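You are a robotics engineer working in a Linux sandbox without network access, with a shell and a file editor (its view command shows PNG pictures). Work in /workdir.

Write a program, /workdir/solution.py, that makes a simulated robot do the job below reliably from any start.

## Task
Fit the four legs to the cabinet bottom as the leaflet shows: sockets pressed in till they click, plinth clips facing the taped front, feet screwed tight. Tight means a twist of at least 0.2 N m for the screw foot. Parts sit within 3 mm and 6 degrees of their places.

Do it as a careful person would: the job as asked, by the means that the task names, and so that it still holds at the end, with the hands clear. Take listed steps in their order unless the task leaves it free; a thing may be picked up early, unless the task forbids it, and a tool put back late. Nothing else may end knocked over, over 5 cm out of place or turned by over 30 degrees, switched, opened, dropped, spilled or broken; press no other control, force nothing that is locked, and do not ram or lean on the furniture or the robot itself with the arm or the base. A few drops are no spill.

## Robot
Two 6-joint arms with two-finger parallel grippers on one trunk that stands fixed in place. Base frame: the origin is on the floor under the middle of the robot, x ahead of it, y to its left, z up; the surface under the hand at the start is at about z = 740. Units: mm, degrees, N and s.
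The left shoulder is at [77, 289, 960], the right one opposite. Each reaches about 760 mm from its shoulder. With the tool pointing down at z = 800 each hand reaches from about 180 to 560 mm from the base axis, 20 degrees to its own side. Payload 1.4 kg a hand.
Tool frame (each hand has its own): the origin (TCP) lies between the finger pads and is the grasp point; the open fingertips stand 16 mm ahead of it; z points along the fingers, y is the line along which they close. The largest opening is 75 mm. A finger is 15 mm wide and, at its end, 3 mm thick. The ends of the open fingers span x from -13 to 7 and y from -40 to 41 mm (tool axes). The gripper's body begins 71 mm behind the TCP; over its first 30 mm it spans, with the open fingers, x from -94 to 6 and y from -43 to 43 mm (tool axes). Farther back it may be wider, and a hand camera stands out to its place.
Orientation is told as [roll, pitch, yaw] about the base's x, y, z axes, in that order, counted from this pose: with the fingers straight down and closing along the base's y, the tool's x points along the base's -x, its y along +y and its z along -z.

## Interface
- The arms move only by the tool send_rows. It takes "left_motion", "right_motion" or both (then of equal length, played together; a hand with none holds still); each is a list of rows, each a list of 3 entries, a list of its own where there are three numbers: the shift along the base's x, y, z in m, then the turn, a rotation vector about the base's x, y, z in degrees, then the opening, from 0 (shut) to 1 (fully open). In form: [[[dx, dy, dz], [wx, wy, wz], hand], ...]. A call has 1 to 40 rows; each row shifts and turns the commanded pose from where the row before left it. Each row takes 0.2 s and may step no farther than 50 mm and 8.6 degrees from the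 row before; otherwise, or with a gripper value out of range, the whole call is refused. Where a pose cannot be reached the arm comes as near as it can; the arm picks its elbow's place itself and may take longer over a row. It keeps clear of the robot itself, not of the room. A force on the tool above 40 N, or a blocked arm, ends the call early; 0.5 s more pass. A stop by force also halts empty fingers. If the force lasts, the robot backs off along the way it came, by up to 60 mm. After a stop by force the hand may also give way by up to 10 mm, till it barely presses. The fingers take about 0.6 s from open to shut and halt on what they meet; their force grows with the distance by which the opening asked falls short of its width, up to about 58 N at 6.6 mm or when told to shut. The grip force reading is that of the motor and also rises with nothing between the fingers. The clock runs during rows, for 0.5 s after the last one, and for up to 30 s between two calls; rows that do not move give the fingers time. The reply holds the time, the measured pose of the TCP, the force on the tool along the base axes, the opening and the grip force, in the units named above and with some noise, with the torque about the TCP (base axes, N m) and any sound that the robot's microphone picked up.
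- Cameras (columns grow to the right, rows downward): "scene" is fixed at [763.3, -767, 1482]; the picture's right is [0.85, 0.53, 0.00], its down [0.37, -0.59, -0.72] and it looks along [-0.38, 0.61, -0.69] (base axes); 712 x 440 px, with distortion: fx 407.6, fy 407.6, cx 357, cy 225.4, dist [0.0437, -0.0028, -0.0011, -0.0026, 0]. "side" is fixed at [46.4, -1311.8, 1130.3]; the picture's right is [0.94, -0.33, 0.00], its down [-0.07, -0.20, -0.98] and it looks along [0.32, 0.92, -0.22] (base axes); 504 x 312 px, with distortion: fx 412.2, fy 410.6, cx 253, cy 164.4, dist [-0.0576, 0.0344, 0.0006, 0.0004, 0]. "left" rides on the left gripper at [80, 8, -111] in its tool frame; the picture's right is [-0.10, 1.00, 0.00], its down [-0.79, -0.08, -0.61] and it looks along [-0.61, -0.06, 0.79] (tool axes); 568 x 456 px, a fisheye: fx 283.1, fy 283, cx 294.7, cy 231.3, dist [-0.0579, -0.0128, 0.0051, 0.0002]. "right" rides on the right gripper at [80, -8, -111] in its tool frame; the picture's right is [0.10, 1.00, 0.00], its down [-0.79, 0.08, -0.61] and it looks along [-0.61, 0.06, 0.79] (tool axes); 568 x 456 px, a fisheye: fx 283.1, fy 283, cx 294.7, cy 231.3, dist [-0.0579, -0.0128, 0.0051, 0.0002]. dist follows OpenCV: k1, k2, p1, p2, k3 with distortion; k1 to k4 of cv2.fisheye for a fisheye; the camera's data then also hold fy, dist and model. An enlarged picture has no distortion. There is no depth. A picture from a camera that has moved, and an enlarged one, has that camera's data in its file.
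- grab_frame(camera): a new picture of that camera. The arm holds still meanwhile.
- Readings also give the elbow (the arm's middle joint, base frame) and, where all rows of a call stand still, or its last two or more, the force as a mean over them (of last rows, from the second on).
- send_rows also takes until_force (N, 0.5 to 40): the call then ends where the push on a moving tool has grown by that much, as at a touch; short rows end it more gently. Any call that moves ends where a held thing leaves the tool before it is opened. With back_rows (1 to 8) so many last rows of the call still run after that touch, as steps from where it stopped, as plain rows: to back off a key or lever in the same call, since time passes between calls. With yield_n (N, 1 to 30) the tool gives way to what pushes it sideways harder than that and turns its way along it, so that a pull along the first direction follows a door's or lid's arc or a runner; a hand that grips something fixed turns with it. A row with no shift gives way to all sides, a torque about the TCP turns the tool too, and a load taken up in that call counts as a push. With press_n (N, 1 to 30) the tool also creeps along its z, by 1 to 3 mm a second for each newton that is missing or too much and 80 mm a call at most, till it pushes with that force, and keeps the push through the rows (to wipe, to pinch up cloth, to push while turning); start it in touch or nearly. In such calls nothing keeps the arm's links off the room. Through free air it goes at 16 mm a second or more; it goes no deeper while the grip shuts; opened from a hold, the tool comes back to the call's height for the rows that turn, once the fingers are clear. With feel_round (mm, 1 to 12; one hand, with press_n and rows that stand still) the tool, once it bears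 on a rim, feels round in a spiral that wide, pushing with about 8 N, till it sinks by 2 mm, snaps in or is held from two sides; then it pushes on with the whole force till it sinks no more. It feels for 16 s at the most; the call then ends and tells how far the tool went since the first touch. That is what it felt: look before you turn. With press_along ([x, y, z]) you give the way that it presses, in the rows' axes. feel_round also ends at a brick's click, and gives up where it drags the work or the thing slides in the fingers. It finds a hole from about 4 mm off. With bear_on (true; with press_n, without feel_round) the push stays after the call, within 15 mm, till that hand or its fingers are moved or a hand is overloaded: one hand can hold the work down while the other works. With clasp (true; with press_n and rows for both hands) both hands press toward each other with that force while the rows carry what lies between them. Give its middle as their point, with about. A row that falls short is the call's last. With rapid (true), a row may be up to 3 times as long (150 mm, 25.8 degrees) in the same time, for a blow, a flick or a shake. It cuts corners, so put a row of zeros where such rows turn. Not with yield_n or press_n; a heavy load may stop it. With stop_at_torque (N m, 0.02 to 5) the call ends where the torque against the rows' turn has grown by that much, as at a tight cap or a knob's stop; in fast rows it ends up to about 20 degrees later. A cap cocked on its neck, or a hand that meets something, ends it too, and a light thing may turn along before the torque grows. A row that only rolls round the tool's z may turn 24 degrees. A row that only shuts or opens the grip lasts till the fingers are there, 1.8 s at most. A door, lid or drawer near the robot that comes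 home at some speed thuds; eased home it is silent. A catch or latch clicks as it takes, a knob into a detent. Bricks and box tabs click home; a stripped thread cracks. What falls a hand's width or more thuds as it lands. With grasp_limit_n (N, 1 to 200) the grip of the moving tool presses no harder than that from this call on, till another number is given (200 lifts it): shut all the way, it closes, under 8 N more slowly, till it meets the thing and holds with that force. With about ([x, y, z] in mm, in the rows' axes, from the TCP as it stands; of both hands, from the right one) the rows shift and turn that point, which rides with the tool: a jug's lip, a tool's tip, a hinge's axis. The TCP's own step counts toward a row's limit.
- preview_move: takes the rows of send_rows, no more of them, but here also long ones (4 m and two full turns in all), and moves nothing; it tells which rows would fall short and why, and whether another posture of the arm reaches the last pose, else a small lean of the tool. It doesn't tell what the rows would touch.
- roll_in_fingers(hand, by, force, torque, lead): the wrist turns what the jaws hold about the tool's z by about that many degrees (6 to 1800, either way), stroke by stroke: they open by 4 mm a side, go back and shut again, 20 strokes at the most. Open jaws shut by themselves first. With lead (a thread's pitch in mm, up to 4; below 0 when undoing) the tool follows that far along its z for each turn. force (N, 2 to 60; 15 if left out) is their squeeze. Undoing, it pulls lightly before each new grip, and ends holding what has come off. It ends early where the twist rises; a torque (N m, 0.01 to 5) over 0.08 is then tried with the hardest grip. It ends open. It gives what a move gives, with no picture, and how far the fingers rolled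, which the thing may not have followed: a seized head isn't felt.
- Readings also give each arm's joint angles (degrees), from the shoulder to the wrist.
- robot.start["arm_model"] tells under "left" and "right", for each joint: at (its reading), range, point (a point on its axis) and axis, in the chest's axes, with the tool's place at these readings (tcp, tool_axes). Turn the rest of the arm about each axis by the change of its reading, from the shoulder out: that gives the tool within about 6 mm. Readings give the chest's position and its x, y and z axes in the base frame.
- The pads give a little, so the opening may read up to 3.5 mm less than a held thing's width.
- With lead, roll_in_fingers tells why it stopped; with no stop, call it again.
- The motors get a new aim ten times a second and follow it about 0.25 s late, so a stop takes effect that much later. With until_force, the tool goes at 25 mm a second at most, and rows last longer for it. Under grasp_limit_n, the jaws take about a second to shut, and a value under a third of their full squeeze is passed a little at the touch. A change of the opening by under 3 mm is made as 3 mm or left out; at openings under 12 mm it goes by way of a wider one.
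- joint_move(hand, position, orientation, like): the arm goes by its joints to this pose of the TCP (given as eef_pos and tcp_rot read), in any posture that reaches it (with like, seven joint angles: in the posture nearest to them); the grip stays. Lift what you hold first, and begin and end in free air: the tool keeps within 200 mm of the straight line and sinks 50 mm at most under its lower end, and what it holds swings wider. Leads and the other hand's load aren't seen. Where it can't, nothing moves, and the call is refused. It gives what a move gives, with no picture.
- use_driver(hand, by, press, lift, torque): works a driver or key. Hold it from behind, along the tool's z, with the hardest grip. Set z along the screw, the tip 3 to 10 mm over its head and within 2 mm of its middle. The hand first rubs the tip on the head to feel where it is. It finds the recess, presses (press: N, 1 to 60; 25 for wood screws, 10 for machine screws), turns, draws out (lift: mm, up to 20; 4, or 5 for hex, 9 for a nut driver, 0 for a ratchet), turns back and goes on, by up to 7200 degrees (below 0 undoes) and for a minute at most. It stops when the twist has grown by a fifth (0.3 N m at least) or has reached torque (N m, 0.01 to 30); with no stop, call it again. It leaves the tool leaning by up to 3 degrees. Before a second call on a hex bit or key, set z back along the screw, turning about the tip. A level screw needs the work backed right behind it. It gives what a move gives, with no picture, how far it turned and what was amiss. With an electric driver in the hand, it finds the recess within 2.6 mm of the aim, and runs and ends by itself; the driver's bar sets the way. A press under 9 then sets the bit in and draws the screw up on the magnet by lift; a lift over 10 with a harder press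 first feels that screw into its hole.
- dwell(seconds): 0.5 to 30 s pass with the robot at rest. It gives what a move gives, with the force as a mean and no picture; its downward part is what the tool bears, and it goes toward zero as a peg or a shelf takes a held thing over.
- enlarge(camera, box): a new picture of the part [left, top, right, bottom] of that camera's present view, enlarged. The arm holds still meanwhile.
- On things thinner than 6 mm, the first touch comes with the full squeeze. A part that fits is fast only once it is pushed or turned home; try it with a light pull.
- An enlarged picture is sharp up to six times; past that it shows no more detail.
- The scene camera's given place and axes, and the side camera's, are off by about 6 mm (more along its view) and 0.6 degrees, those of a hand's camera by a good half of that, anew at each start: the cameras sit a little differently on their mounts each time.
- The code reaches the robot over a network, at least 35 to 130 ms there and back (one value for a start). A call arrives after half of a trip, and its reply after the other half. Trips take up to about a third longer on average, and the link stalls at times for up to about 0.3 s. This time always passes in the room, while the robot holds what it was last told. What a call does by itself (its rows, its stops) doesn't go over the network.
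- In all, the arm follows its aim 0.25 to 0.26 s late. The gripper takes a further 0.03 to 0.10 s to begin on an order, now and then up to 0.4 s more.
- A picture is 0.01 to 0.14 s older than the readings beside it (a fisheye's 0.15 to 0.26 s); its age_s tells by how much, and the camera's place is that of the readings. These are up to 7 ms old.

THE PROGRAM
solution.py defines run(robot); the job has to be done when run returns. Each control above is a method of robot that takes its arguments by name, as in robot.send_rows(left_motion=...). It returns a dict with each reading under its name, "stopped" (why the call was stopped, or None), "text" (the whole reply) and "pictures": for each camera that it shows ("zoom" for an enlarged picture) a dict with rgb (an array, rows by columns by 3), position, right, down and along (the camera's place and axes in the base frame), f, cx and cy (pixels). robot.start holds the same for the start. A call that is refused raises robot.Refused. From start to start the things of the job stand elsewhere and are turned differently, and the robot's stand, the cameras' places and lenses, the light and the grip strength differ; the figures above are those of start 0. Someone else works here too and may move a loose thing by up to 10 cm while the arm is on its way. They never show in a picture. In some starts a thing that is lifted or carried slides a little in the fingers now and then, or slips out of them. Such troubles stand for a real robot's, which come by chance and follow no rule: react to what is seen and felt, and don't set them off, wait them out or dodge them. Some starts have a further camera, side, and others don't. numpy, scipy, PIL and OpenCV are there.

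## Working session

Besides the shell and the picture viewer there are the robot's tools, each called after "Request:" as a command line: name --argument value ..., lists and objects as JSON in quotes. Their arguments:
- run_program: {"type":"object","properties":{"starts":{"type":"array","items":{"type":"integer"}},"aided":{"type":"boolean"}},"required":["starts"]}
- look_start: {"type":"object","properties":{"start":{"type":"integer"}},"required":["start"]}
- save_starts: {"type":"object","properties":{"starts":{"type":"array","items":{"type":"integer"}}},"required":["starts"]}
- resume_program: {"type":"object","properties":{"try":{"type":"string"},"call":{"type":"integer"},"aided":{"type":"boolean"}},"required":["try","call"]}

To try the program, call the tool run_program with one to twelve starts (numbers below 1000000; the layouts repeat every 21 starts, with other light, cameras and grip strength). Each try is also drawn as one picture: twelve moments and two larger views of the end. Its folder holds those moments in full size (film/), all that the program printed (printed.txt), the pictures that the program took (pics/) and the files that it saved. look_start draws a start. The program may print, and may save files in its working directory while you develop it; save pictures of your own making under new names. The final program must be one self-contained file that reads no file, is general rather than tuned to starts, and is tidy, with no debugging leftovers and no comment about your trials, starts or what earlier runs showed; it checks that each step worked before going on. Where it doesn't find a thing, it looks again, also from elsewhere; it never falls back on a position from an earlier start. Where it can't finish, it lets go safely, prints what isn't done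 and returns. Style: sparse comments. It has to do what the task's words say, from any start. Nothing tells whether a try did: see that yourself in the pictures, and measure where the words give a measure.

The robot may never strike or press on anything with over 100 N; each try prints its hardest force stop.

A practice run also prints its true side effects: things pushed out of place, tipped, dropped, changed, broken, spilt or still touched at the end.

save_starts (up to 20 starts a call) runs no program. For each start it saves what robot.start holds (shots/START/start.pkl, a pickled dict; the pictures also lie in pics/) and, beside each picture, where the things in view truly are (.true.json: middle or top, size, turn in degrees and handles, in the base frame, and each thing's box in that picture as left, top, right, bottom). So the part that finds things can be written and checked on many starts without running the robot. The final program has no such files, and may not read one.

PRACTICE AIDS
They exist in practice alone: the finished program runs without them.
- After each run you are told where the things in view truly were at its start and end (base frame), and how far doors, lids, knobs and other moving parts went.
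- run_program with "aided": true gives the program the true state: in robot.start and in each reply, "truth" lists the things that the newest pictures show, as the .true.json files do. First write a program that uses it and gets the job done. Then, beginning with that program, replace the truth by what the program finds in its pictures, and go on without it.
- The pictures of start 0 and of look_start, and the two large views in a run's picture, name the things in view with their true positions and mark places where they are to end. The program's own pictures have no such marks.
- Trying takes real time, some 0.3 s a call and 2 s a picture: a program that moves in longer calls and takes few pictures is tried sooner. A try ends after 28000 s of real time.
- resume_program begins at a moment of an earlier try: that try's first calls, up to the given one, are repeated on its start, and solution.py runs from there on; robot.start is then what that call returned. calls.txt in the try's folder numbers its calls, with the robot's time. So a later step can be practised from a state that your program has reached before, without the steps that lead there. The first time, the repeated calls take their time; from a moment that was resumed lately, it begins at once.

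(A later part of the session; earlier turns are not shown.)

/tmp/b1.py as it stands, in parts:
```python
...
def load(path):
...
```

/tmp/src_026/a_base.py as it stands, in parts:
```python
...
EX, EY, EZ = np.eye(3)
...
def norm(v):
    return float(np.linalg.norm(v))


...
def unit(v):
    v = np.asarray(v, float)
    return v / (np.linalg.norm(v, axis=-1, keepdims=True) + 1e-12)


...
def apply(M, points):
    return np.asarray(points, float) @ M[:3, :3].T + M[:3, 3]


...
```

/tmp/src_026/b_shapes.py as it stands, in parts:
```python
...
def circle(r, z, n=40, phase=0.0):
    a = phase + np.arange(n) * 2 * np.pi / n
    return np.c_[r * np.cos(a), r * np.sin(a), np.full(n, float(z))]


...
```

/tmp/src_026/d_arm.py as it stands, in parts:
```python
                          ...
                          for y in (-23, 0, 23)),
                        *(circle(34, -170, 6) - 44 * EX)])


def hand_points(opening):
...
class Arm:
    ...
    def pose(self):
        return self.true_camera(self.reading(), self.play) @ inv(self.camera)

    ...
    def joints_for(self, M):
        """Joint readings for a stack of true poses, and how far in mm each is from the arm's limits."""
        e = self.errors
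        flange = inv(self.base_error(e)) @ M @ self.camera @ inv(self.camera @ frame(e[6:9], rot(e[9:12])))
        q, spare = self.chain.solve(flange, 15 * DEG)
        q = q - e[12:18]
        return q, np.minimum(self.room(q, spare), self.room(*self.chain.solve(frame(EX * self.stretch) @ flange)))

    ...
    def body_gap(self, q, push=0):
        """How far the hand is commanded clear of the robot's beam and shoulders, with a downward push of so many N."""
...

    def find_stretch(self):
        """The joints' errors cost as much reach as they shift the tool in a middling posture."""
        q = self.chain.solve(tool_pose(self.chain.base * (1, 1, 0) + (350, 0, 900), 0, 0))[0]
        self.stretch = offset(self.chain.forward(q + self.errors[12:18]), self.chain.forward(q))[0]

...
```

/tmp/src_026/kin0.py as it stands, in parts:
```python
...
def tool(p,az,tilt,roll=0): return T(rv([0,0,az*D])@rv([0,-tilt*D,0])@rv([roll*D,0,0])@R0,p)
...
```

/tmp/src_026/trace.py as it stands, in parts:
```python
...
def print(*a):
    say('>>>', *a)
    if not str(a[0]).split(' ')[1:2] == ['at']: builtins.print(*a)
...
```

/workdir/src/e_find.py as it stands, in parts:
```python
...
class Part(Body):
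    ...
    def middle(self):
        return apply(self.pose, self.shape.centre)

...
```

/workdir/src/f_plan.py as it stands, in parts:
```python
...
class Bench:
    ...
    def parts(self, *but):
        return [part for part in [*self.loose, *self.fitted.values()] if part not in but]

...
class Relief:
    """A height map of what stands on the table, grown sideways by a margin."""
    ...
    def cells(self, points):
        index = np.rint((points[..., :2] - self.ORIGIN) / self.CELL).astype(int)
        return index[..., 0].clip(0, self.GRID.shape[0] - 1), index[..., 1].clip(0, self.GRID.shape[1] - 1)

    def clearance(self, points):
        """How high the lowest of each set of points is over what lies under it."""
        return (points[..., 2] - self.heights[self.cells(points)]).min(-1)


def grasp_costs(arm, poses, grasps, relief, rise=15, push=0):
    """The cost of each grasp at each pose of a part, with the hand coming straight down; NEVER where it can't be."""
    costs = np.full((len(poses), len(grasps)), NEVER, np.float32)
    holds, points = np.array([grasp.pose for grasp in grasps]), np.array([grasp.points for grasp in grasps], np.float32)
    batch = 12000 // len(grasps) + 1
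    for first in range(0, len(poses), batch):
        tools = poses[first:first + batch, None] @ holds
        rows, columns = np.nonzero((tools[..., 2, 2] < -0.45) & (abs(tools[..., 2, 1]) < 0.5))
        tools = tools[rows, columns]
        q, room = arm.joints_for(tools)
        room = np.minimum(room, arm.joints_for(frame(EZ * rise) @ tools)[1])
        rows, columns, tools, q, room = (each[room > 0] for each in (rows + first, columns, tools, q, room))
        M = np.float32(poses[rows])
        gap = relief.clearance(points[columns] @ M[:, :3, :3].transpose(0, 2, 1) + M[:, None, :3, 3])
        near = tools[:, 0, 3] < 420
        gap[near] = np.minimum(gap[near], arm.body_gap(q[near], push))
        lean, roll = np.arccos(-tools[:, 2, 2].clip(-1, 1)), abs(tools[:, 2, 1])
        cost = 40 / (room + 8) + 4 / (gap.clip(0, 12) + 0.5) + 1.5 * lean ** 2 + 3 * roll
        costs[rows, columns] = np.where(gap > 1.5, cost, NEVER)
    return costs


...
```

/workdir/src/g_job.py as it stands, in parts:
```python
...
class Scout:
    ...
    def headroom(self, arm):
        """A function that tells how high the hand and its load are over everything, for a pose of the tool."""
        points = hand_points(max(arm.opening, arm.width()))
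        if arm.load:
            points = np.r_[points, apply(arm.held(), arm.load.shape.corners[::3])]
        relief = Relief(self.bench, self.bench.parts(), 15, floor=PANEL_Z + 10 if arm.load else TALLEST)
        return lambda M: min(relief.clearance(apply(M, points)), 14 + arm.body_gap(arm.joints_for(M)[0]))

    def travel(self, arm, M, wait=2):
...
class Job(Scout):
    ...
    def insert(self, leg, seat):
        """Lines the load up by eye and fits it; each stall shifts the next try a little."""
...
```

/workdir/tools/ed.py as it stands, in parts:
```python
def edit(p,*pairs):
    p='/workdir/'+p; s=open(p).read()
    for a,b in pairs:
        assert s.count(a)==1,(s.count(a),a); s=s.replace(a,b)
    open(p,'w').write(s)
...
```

View /workdir/v/m.png

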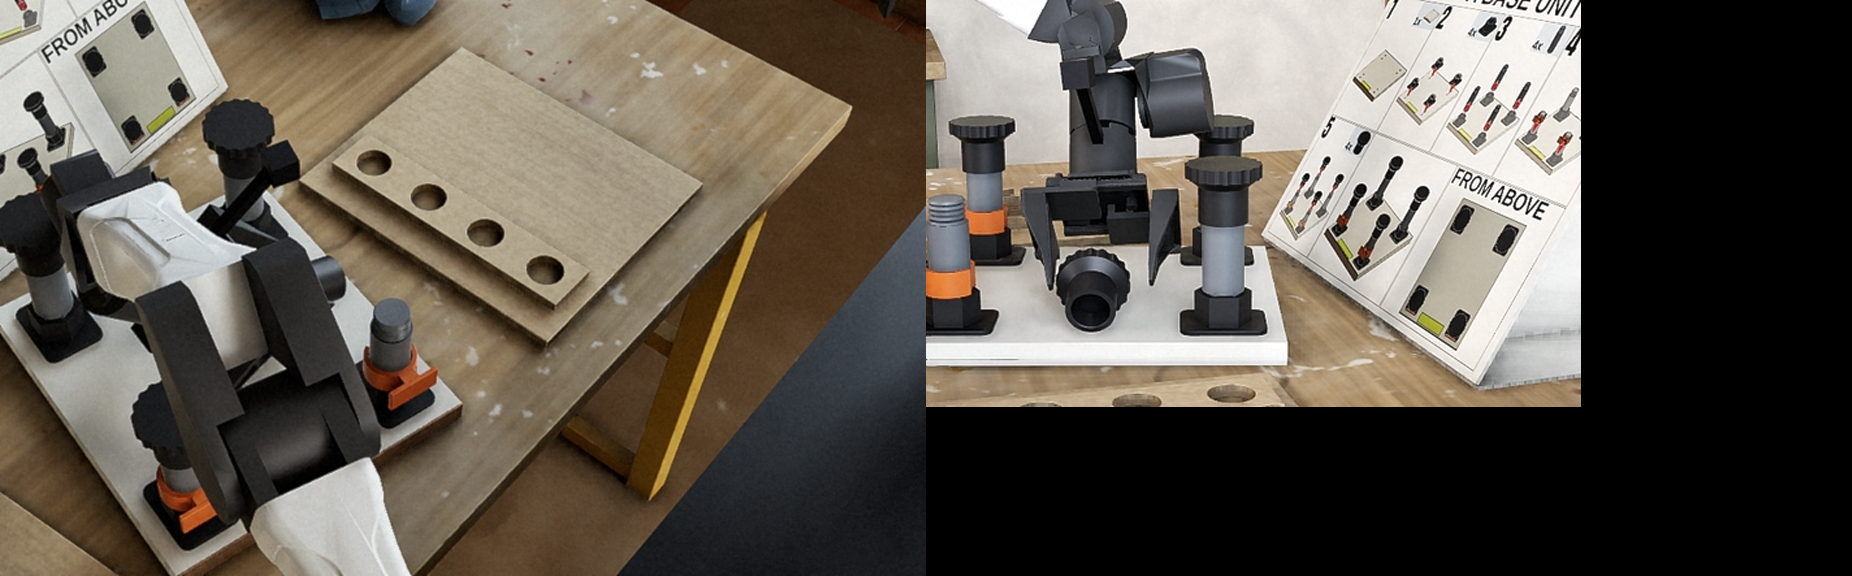

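```bash
cd /workdir && python3 - <<'E'
import sys; sys.path.insert(0,'tools')
from ed import *
edit('src/d_arm.py',
("""                        *(circle(34, -170, 6) - 44 * EX)])
""","""                        *(circle(34, -170, 6) - 44 * EX)])
MOTOR_POINTS = np.vstack([circle(35, out, 8) for out in (55, 80, 102)])
"""),
("""    def find_stretch(self):""",'''    def motor_points(self, M):
        """Points on the motor that stands out from the wrist, for a stack of poses of the tool."""
        wrist, z = M[..., :3, :3] @ self.chain.wrist + M[..., :3, 3], M[..., :3, 2]
        axis = unit(np.cross(z, np.cross(EZ, wrist - self.chain.base)))
        return wrist[..., None, :] + MOTOR_POINTS @ np.stack([z, np.cross(axis, z), axis], -2)

    def find_stretch(self):'''))
edit('src/f_plan.py',
("        near = tools[:, 0, 3] < 420\n","        gap = np.minimum(gap, relief.clearance(arm.motor_points(tools)))\n        near = tools[:, 0, 3] < 420\n"))
edit('src/g_job.py',
("        return lambda M: min(relief.clearance(apply(M, points)), 14 + arm.body_gap(arm.joints_for(M)[0]))\n",
"        return lambda M: min(relief.clearance(np.r_[apply(M, points), arm.motor_points(M)]),\n                             14 + arm.body_gap(arm.joints_for(M)[0]))\n"))
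E
cat > /tmp/w2.py <<'E'
__name__='x'; exec(open('/tmp/b1.py').read())
for d in sorted(glob.glob('runs/%s_start*'%sys.argv[1])):
    log=pickle.load(open(d+'/log.pkl','rb')); states=sorted(glob.glob(d+'/state*.pkl')); cur=None; out=[]
    for c,n,k,r in log:
        if n!='send_rows' or 'left_eef_pos' not in r: continue
        st=([s for s in states if int(s[-8:-4])<=c] or states[:1])[-1]
        if st!=cur:
            cur=st; job=load(st); B=job.bench; R1=Relief(B,B.parts()); L=B.leaflet; B.leaflet=None; R2=Relief(B,B.parts())
        a=job.arms['right_motion' in k]; job.link.reply=r; P=a.motor_points(a.pose())
        out.append((c,R1.clearance(P),R2.clearance(P)))
    o=np.array(out); print(d[5:],'all %.0f@%d'%(o[:,1].min(),o[o[:,1].argmin(),0]),'parts %.0f@%d'%(o[:,2].min(),o[o[:,2].argmin(),0]),'n<12:',(o[:,1]<12).sum())
E
python3 /tmp/w2.py 025 > /tmp/c1.txt & python3 /tmp/w2.py 026; wait; cat /tmp/c1.txt
```

```text
026_start42 all -7@191 parts -7@191 n<12: 4
026_start43 all 102@97 parts 102@97 n<12: 0
026_start44 all 112@231 parts 112@231 n<12: 0
026_start50 all 94@589 parts 94@589 n<12: 0
026_start53 all 31@508 parts 31@508 n<12: 0
026_start54 all -13@522 parts -13@522 n<12: 5
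026_start58 all 113@262 parts 113@262 n<12: 0
026_start61 all -4@202 parts -4@202 n<12: 2
026_start66 all 68@580 parts 68@580 n<12: 0
026_start67 all 115@192 parts 115@192 n<12: 0
026_start77 all 66@228 parts 66@228 n<12: 0
026_start80 all 122@275 parts 122@275 n<12: 0
025_start45 all 89@217 parts 89@217 n<12: 0
025_start46 all 93@465 parts 93@465 n<12: 0
025_start47 all 110@439 parts 110@439 n<12: 0
025_start48 all 68@486 parts 68@486 n<12: 0
025_start49 all -9@553 parts -9@553 n<12: 1
025_start51 all 124@273 parts 124@273 n<12: 0
025_start52 all 71@501 parts 71@501 n<12: 0
025_start55 all 6@462 parts 6@462 n<12: 3
025_start56 all 64@245 parts 64@245 n<12: 0
025_start57 all -8@512 parts -8@512 n<12: 1
025_start59 all -9@551 parts -9@551 n<12: 1
025_start60 all 53@253 parts 53@253 n<12: 0
```

```bash
cd /workdir && cat > /tmp/w3.py <<'E'
__name__='x'; exec(open('/tmp/b1.py').read())
for d,c0 in [x.split('@') for x in sys.argv[1:]]:
    d='runs/'+d; c0=int(c0)
    log=pickle.load(open(d+'/log.pkl','rb')); states=sorted(glob.glob(d+'/state*.pkl'))
    c,n,k,r=[l for l in log if l[0]==c0][0]
    job=load(([s for s in states if int(s[-8:-4])<=c] or states[:1])[-1]); B=job.bench; R=Relief(B,B.parts())
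    a=job.arms['right_motion' in k]; job.link.reply=r; M=a.pose(); P=a.motor_points(M); g=P[:,2]-R.heights[R.cells(P)]; i=g.argmin()
    w=apply(M,a.chain.wrist); z=M[:3,2]; ax=unit(np.cross(z,np.cross(EZ,w-a.chain.base)))
    near=min(B.parts(),key=lambda p:norm(p.middle()-P[i])); Q=apply(near.pose,near.shape.points)-w; s=Q@ax; rad=np.linalg.norm(Q-s[:,None]*ax,axis=1)
    print(d[5:],c,a.name,M[:3,3],r[a.name+'_joint angles'],'pt',i,P[i],'%.0f'%g[i],near.kind.name,near.middle(),'min radius for s<=90,100,110:',[round(rad[s<e].min(initial=999)) for e in (80,90,100,110)])
E
python3 /tmp/w3.py 026_start42@191 026_start54@522 026_start61@202 025_start49@553 025_start57@512 025_start59@551 025_start55@462; grep -n "^ *\(18[5-9]\|19[0-3]\) " runs/026_start42/dev.txt | cut -c1-170;  grep -n "^ *\(51[5-9]\|52[0-6]\) " runs/026_start54/dev.txt | cut -c1-170
```

```text
026_start42 191 left [412.16  36.94 774.7 ] [24.2, 62.9, 0.0, 66.7, 59.4, 62.2, 74.6] pt 9 [560.06 112.79 850.78] -7 tube [555.94 110.39 810.  ] min radius for s<=90,100,110: [27, 25, 25, 25]
026_start54 522 right [ 382.55 -140.49  801.52] [52.2, 40.8, 0.0, 110.8, 38.2, 129.0, -77.5] pt 16 [363.04  17.19 870.84] -13 foot [387.74   7.43 862.  ] min radius for s<=90,100,110: [999, 31, 26, 23]
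026_start61 202 left [348.43  -2.17 775.85] [29.5, 54.9, 0.0, 85.4, 50.5, 57.8, 75.8] pt 10 [516.66  85.62 853.91] -4 tube [514.63 100.18 810.  ] min radius for s<=90,100,110: [33, 33, 33, 33]
025_start49 553 right [409.56 -62.52 801.84] [53.2, 57.5, 0.0, 76.9, 59.1, 129.1, -70.9] pt 23 [410.06 106.5  874.71] -9 foot [431.54  81.53 862.  ] min radius for s<=90,100,110: [42, 39, 38, 38]
025_start57 512 right [377.88 -54.65 803.23] [54.3, 48.9, 0.0, 93.1, 46.5, 128.5, -76.8] pt 23 [365.54 114.14 875.73] -8 foot [391.35  89.32 862.  ] min radius for s<=90,100,110: [45, 42, 41, 41]
025_start59 551 left [404.65  76.92 800.39] [52.7, 53.7, 0.0, 83.9, 54.1, 129.3, -73.8] pt 17 [405.94 -90.83 874.57] -9 foot [428.42 -68.61 862.  ] min radius for s<=90,100,110: [43, 39, 38, 38]
025_start55 462 left [528.24 -31.22 798.97] [19.8, 70.7, 0.0, 51.0, 48.6, 47.2, 103.0] pt 10 [635.74 104.7  890.2 ] 6 foot [653.92 117.69 862.  ] min radius for s<=90,100,110: [35, 34, 34, 34]
99: 187  368  loose [ 1.1  2.5 -0.8 37.1 46.5 -0.1] 0.75 
100: 187  368  choose (377.3 -8.8 773.2 y102.7 l89.6) l(414 38 775 h52 t-30 r0 room49) w32 cpu 0.1
101: 190  373  reach True [ 0.2  0.5 -0.6 -0.  -0.3 -0. ]
102: 191  374  squeeze True F[-2.6  0.2  0.3] T0.02 w30.6
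103: 192  376  dest (True, True, '(373.7 136.0 762.0 y-8.0 l0.0)', 'l(373 137 822 h-59 t60 r0 room38)') cpu 0.0
426: 516 1230  fitted True [-0.1  0.9 -1.2  0.8 -0.8 -3.8] 0.88 
427: 521 1247  fitted True [-1.7  0.2 -1.1  0.4 -0.  -4.1] 0.74 
428: 524 1250  fitted True [-1.7  0.9  0.4  0.2 -0.3 -4.3] 0.78 
429: 526 1252  fitted True [-1.1  1.   0.   0.5 -0.9 -4.1] 0.72 
```

```bash
cd /workdir && ls && wc -l src/*.py && cat mk.sh && cat src/a_base.py src/b_shapes.py
```

```text
__pycache__
mk.sh
pics
runs
shots
solution.py
src
start0
tools
v
   117 src/a_base.py
   198 src/b_shapes.py
   256 src/c_vision.py
   497 src/d_arm.py
    35 src/devlog.py
    27 src/e1.py
    25 src/e10.py
    15 src/e11.py
    24 src/e12.py
    39 src/e2.py
    39 src/e3.py
    26 src/e4.py
    40 src/e5.py
    61 src/e6.py
    34 src/e7.py
    39 src/e8.py
    45 src/e9.py
   223 src/e_find.py
   378 src/f_plan.py
   710 src/g_job.py
    36 src/kin0.py
   119 src/trace.py
  2983 total
#!/bin/bash
# mk.sh: clean build; mk.sh 'traced(robot, ...)': traced build
cd /workdir; cat src/[a-z]_*.py > solution.py
if [ -n "$1" ]; then cat src/trace.py >> solution.py; printf 'def run(robot):\n    %s\n' "$1" >> solution.py; fi; python3 -m py_compile solution.py
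"""Fits four legs to a cabinet bottom: sockets, tubes, plinth clips, then feet.

Both arms are first calibrated by looking at the panel. Parts are found by fitting their
shapes to the hand cameras' pictures; a small planner chooses grasps, and set-downs where a
part has to change hands or be turned. Units: mm and radians; DEG marks degrees.
"""
import itertools
import re

import cv2
import numpy as np
from scipy.spatial import ConvexHull
from scipy.spatial.transform import Rotation

DEG = np.pi / 180
EX, EY, EZ = np.eye(3)
HANDS = ('left', 'right')
TABLE_Z = 740.0
BOARD_Z = TABLE_Z + 9
PANEL_Z = TABLE_Z + 18
LEGS = [(-92, -104), (92, -104), (-92, 104), (92, 104)]
TOOL_DOWN = np.diag([-1.0, 1.0, -1.0])


class Trouble(Exception):
    """A step did not work out as planned."""


class Lost(Trouble):
    """A part is no longer where it was last known to be."""

    def __init__(self, message, pose):
        super().__init__(message)
        self.pose = pose


SETBACKS = (Trouble, ValueError)        # a fit that has nothing to go by raises the latter


# ---------------------------------------------------------------- poses

def norm(v):
    return float(np.linalg.norm(v))


def dot(a, b):
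    return (a * b).sum(-1)


def unit(v):
    v = np.asarray(v, float)
    return v / (np.linalg.norm(v, axis=-1, keepdims=True) + 1e-12)


def wrap(angle, period=2 * np.pi):
    return (angle + period / 2) % period - period / 2


def rot(vector):
    return cv2.Rodrigues(np.array(vector, float))[0]


def rotvec(R):
    return Rotation.from_matrix(R).as_rotvec()


def frame(p=(0, 0, 0), R=None):
    M = np.eye(4)
    M[:3, 3] = p
    if R is not None:
        M[:3, :3] = R
    return M


def turn(axis, angle):
    return frame(R=rot(axis * angle))


def level(x, y, z, yaw=0.0):
    return frame((x, y, z), rot(EZ * yaw))


def inv(M):
    return frame(-M[:3, :3].T @ M[:3, 3], M[:3, :3].T)


def apply(M, points):
    return np.asarray(points, float) @ M[:3, :3].T + M[:3, 3]


def nudge(M, step):
    """M shifted and turned about its own origin, in the outer frame's axes."""
    return frame(M[:3, 3] + step[:3], rot(step[3:]) @ M[:3, :3])


def offset(A, B):
    """The step that nudges A onto B."""
    return np.r_[B[:3, 3] - A[:3, 3], rotvec(B[:3, :3] @ A[:3, :3].T)]


def raised(M, dz):
    return frame(M[:3, 3] + EZ * dz, M[:3, :3])


def yaw_of(M):
    return float(np.arctan2(M[1, 0] - M[0, 1], M[0, 0] + M[1, 1]))


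def lean_of(M):
    return float(np.arccos(np.clip(M[2, 2], -1, 1)))


def tool_pose(p, heading, tilt):
    """Fingers down, then leaned by tilt toward the heading, with the camera behind them."""
    return frame(p, rot(EZ * heading) @ rot(-EY * tilt) @ TOOL_DOWN)


# ---------------------------------------------------------------- shapes

def circle(r, z, n=40, phase=0.0):
    a = phase + np.arange(n) * 2 * np.pi / n
    return np.c_[r * np.cos(a), r * np.sin(a), np.full(n, float(z))]


def hexagon(across, z):
    """Two of the flats face along x."""
    return circle(across / np.sqrt(3), z, 6, 30 * DEG)


def rounded(width, depth, r, z):
    points = []
    for k, (sx, sy) in enumerate(((1, 1), (-1, 1), (-1, -1), (1, -1))):
        for a in (k + np.linspace(0, 1, 5)) * np.pi / 2:
            points.append((sx * (width / 2 - r) + r * np.cos(a), sy * (depth / 2 - r) + r * np.sin(a), z))
    return np.array(points)


def rectangle(x0, x1, y0, y1, z):
    return np.array([(x0, y0, z), (x1, y0, z), (x1, y1, z), (x0, y1, z)], float)


def box(x0, x1, y0, y1, z0, z1):
    return np.r_[rectangle(x0, x1, y0, y1, z0), rectangle(x0, x1, y0, y1, z1)]


class Shape:
    """A union of convex pieces, with points sampled along the edges that show in pictures."""

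    def __init__(self, colour=None, spacing=2.5, roughness=0.0):
        self.colour, self.spacing, self.roughness = colour, spacing, roughness
        self.pieces, self.samples = [], []

    def solid(self, *loops):
        self.pieces.append(np.vstack(loops))

    def edge(self, a, b, normal_a, normal_b, smooth=False):
        count = max(1, round(norm(b - a) / self.spacing))
        for t in (np.arange(count) + 0.5) / count:
            self.samples.append(np.r_[a + t * (b - a), unit(b - a), normal_a, normal_b, smooth])

    def skin(self, loops, first=True, last=True):
        """Edges of the surface through these loops; first and last close it with flat caps."""
        loops = list(loops)
        if first:
            loops.insert(0, 0 * loops[0] + loops[0].mean(0))
        if last:
            loops.append(0 * loops[-1] + loops[-1].mean(0))
        L = np.array(loops)
        N = np.roll(L, -1, 1)
        normals = unit(np.cross(N[1:] - L[:-1], L[1:] - N[:-1]))
        for i, j in np.ndindex(normals.shape[:2]):
            bend = normals[i, j] @ normals[i, j - 1]
            if bend < 0.9999:
                self.edge(L[i, j], L[i + 1, j], normals[i, j - 1], normals[i, j], bend > 0.7)
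            if i:
                self.edge(L[i, j], N[i, j], normals[i - 1, j], normals[i, j], normals[i - 1, j] @ normals[i, j] > 0.95)

    def done(self):
        planes, self.firsts = [], []
        for piece in self.pieces:
            self.firsts.append(sum(map(len, planes)))
            equations = ConvexHull(piece).equations
            planes.append(equations[np.unique(equations.round(4), axis=0, return_index=True)[1]])
        self.planes = np.vstack(planes)
        self.corners = np.vstack(self.pieces)
        self.centre = (self.corners.min(0) + self.corners.max(0)) / 2
        self.radius = np.linalg.norm(self.corners - self.centre, axis=1).max()
        if self.samples:
            S = np.array(self.samples)
            S = S[self.distance(S[:, :3]) > -0.3]
            self.points, self.tangents, self.normal_a, self.normal_b = (S[:, i:i + 3] for i in (0, 3, 6, 9))
            self.smooth = S[:, 12] > 0
        return self

    def distance(self, points):
        """A lower bound of each point's distance to the shape; negative inside."""
        d = points @ self.planes[:, :3].T + self.planes[:, 3]
        return np.maximum.reduceat(d, self.firsts, axis=-1).min(-1)

    def hides(self, eye, points, grow=0.0):
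        """Which of the sight lines from eye to the points run through the shape."""
        rays = points - eye
        out = np.zeros(len(points), bool)
        t = np.clip(rays @ (self.centre - eye) / (rays ** 2).sum(1), 0, 1)
        near = np.linalg.norm(eye + rays * t[:, None] - self.centre, axis=1) < self.radius + abs(grow)
        if near.any():
            slope = rays[near] @ self.planes[:, :3].T + 1e-12
            t = (grow - self.planes[:, :3] @ eye - self.planes[:, 3]) / slope
            enter = np.maximum.reduceat(np.where(slope < 0, t, 0), self.firsts, axis=1)
            leave = np.minimum.reduceat(np.where(slope > 0, t, 1), self.firsts, axis=1)
            out[near] = (np.maximum(enter, 0) < np.minimum(leave, 1)).any(1)
        return out

    def filling(self, step):
        """Grid points inside the shape."""
        lo, hi = self.corners.min(0), self.corners.max(0)
        axes = [np.linspace(a + 1, b - 1, max(2, int((b - a) / step) + 1)) for a, b in zip(lo, hi)]
        grid = np.stack(np.meshgrid(*axes), -1).reshape(-1, 3)
        return grid[self.distance(grid) < 0]


def socket_shape():
    """Origin under the flange; the dowels lie along y."""
    s = Shape('black')
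    plate = [rounded(52, 66, 7.8, 0), rounded(52, 66, 7.8, 2.8), rounded(51.2, 65.2, 7.4, 3.2)]
    s.solid(*plate)
    s.skin(plate)
    collar = [hexagon(38.1, 3.2), hexagon(38.1, 27), hexagon(29.8, 27), hexagon(26.8, 25.5), hexagon(26.8, 3.2)]
    s.skin(collar, False, False)
    for j in range(6):
        s.solid(*[loop[[j - 1, j]] for loop in collar])
    for y in (-16, 16):
        dowel = [circle(r, z, 16) + (0, y, 0) for r, z in ((2.8, -10), (3.8, -8.5), (3.8, 0))]
        s.solid(*dowel)
        s.skin(dowel, True, False)
    return s.done()


def tube_shape():
    """Origin at the hexagonal end."""
    s = Shape('grey')
    spigot = [hexagon(23.4, 0), hexagon(26.1, 1.5), hexagon(26.1, 24.5)]
    s.solid(*spigot)
    s.skin(spigot, True, False)
    s.solid(circle(16, 24.5, 20), circle(16, 78, 20))
    s.solid(circle(14, 78, 20), circle(14, 96, 20))
    s.skin([circle(16, 24.5), circle(16, 78), circle(14.1, 78), circle(14.1, 94), circle(13.1, 96)])
    return s.done()


def foot_shape():
    """Origin at the mouth of the neck; the fluted rim is taken as round."""
    s = Shape('black', roughness=0.35)
    profile = [(18.7, 0), (18.7, 27), (27.8, 34), (28.6, 34), (28.6, 44)]
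    for i in (0, 1, 3):
        s.solid(circle(*profile[i], 20), circle(*profile[i + 1], 20))
    s.skin([circle(r, z) for r, z in profile])
    return s.done()


def clip_shape():
    """Origin under the middle of the ring; the plate faces -y."""
    s = Shape('orange')
    wall = np.array([(16.7, 0), (20.7, 0), (20.7, 20), (16.7, 20)])
    loops = [np.c_[wall[:, 0] * np.cos(a), wall[:, 0] * np.sin(a), wall[:, 1]] for a in np.linspace(420, 120, 31) * DEG]
    s.skin(loops)
    for i in range(0, 30, 3):
        s.solid(loops[i], loops[i + 1], loops[i + 2], loops[i + 3])
    for x, y0, y1 in ((7, -28, -18), (21.9, -31.9, -27.9)):
        s.solid(box(-x, x, y0, y1, 0, 20))
        s.skin([rectangle(-x, x, y0, y1, 0), rectangle(-x, x, y0, y1, 20)])
    return s.done()


def panel_shape():
    """Origin in the middle of the top; the tape lies toward -y."""
    s = Shape('white', 6.0)
    s.solid(box(-132, 132, -150, 150, -18, 0))
    top = rectangle(-132, 132, -149, 150, 0)
    for a, b in zip(top, np.roll(top, -1, 0)):
        outward = unit(np.cross(b - a, EZ))
        s.edge(a, b, EZ, outward)
        s.edge(a - 18 * EZ, b - 18 * EZ, outward, -EZ)
    holes = [circle(4, 0, 16) + (x, y + d, 0) for (x, y), d in itertools.product(LEGS, (-16, 16))]
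    for loop in [rectangle(-50, 50, -144, -120, 0)] + holes:
        for a, b in zip(loop, np.roll(loop, -1, 0)):
            s.edge(a, b, EZ, unit(EZ - 0.01 * unit(np.cross(b - a, EZ))))
    return s.done()


# z, far edge in x, and the inner and outer face's distance from the pad
FINGER_SECTIONS = [(-74, -94, 4, 28), (-51.5, -94, 4.1, 23), (-35.1, -54.2, 3.1, 16.2), (-17.5, -33.7, 1, 8.9),
                   (-7.5, -24.7, 0.5, 6.3), (5.5, -13.1, 0, 4.3), (13.5, -5.3, 0, 2.8)]


def finger_shape(sides, gap=0.0):
    """Fingers in tool axes, with their pads this far apart."""
    s = Shape('black')
    for side in sides:
        loops = [rectangle(x, 6, *sorted((side * (gap / 2 + inner), side * (gap / 2 + outer))), z)
                 for z, x, inner, outer in FINGER_SECTIONS]
        for pair in zip(loops, loops[1:]):
            s.solid(*pair)
        s.skin(loops[2:], False, True)
    return s.done()


def palm_shape():
    s = Shape()
    s.solid(box(-96, 7, -45, 45, -87, -61))
    s.solid(box(-94, -70, -25, 25, -112, -87))
    s.solid(circle(31, -87, 12) - EX * 44, circle(31, -200, 12) - EX * 44)
    return s.done()
```

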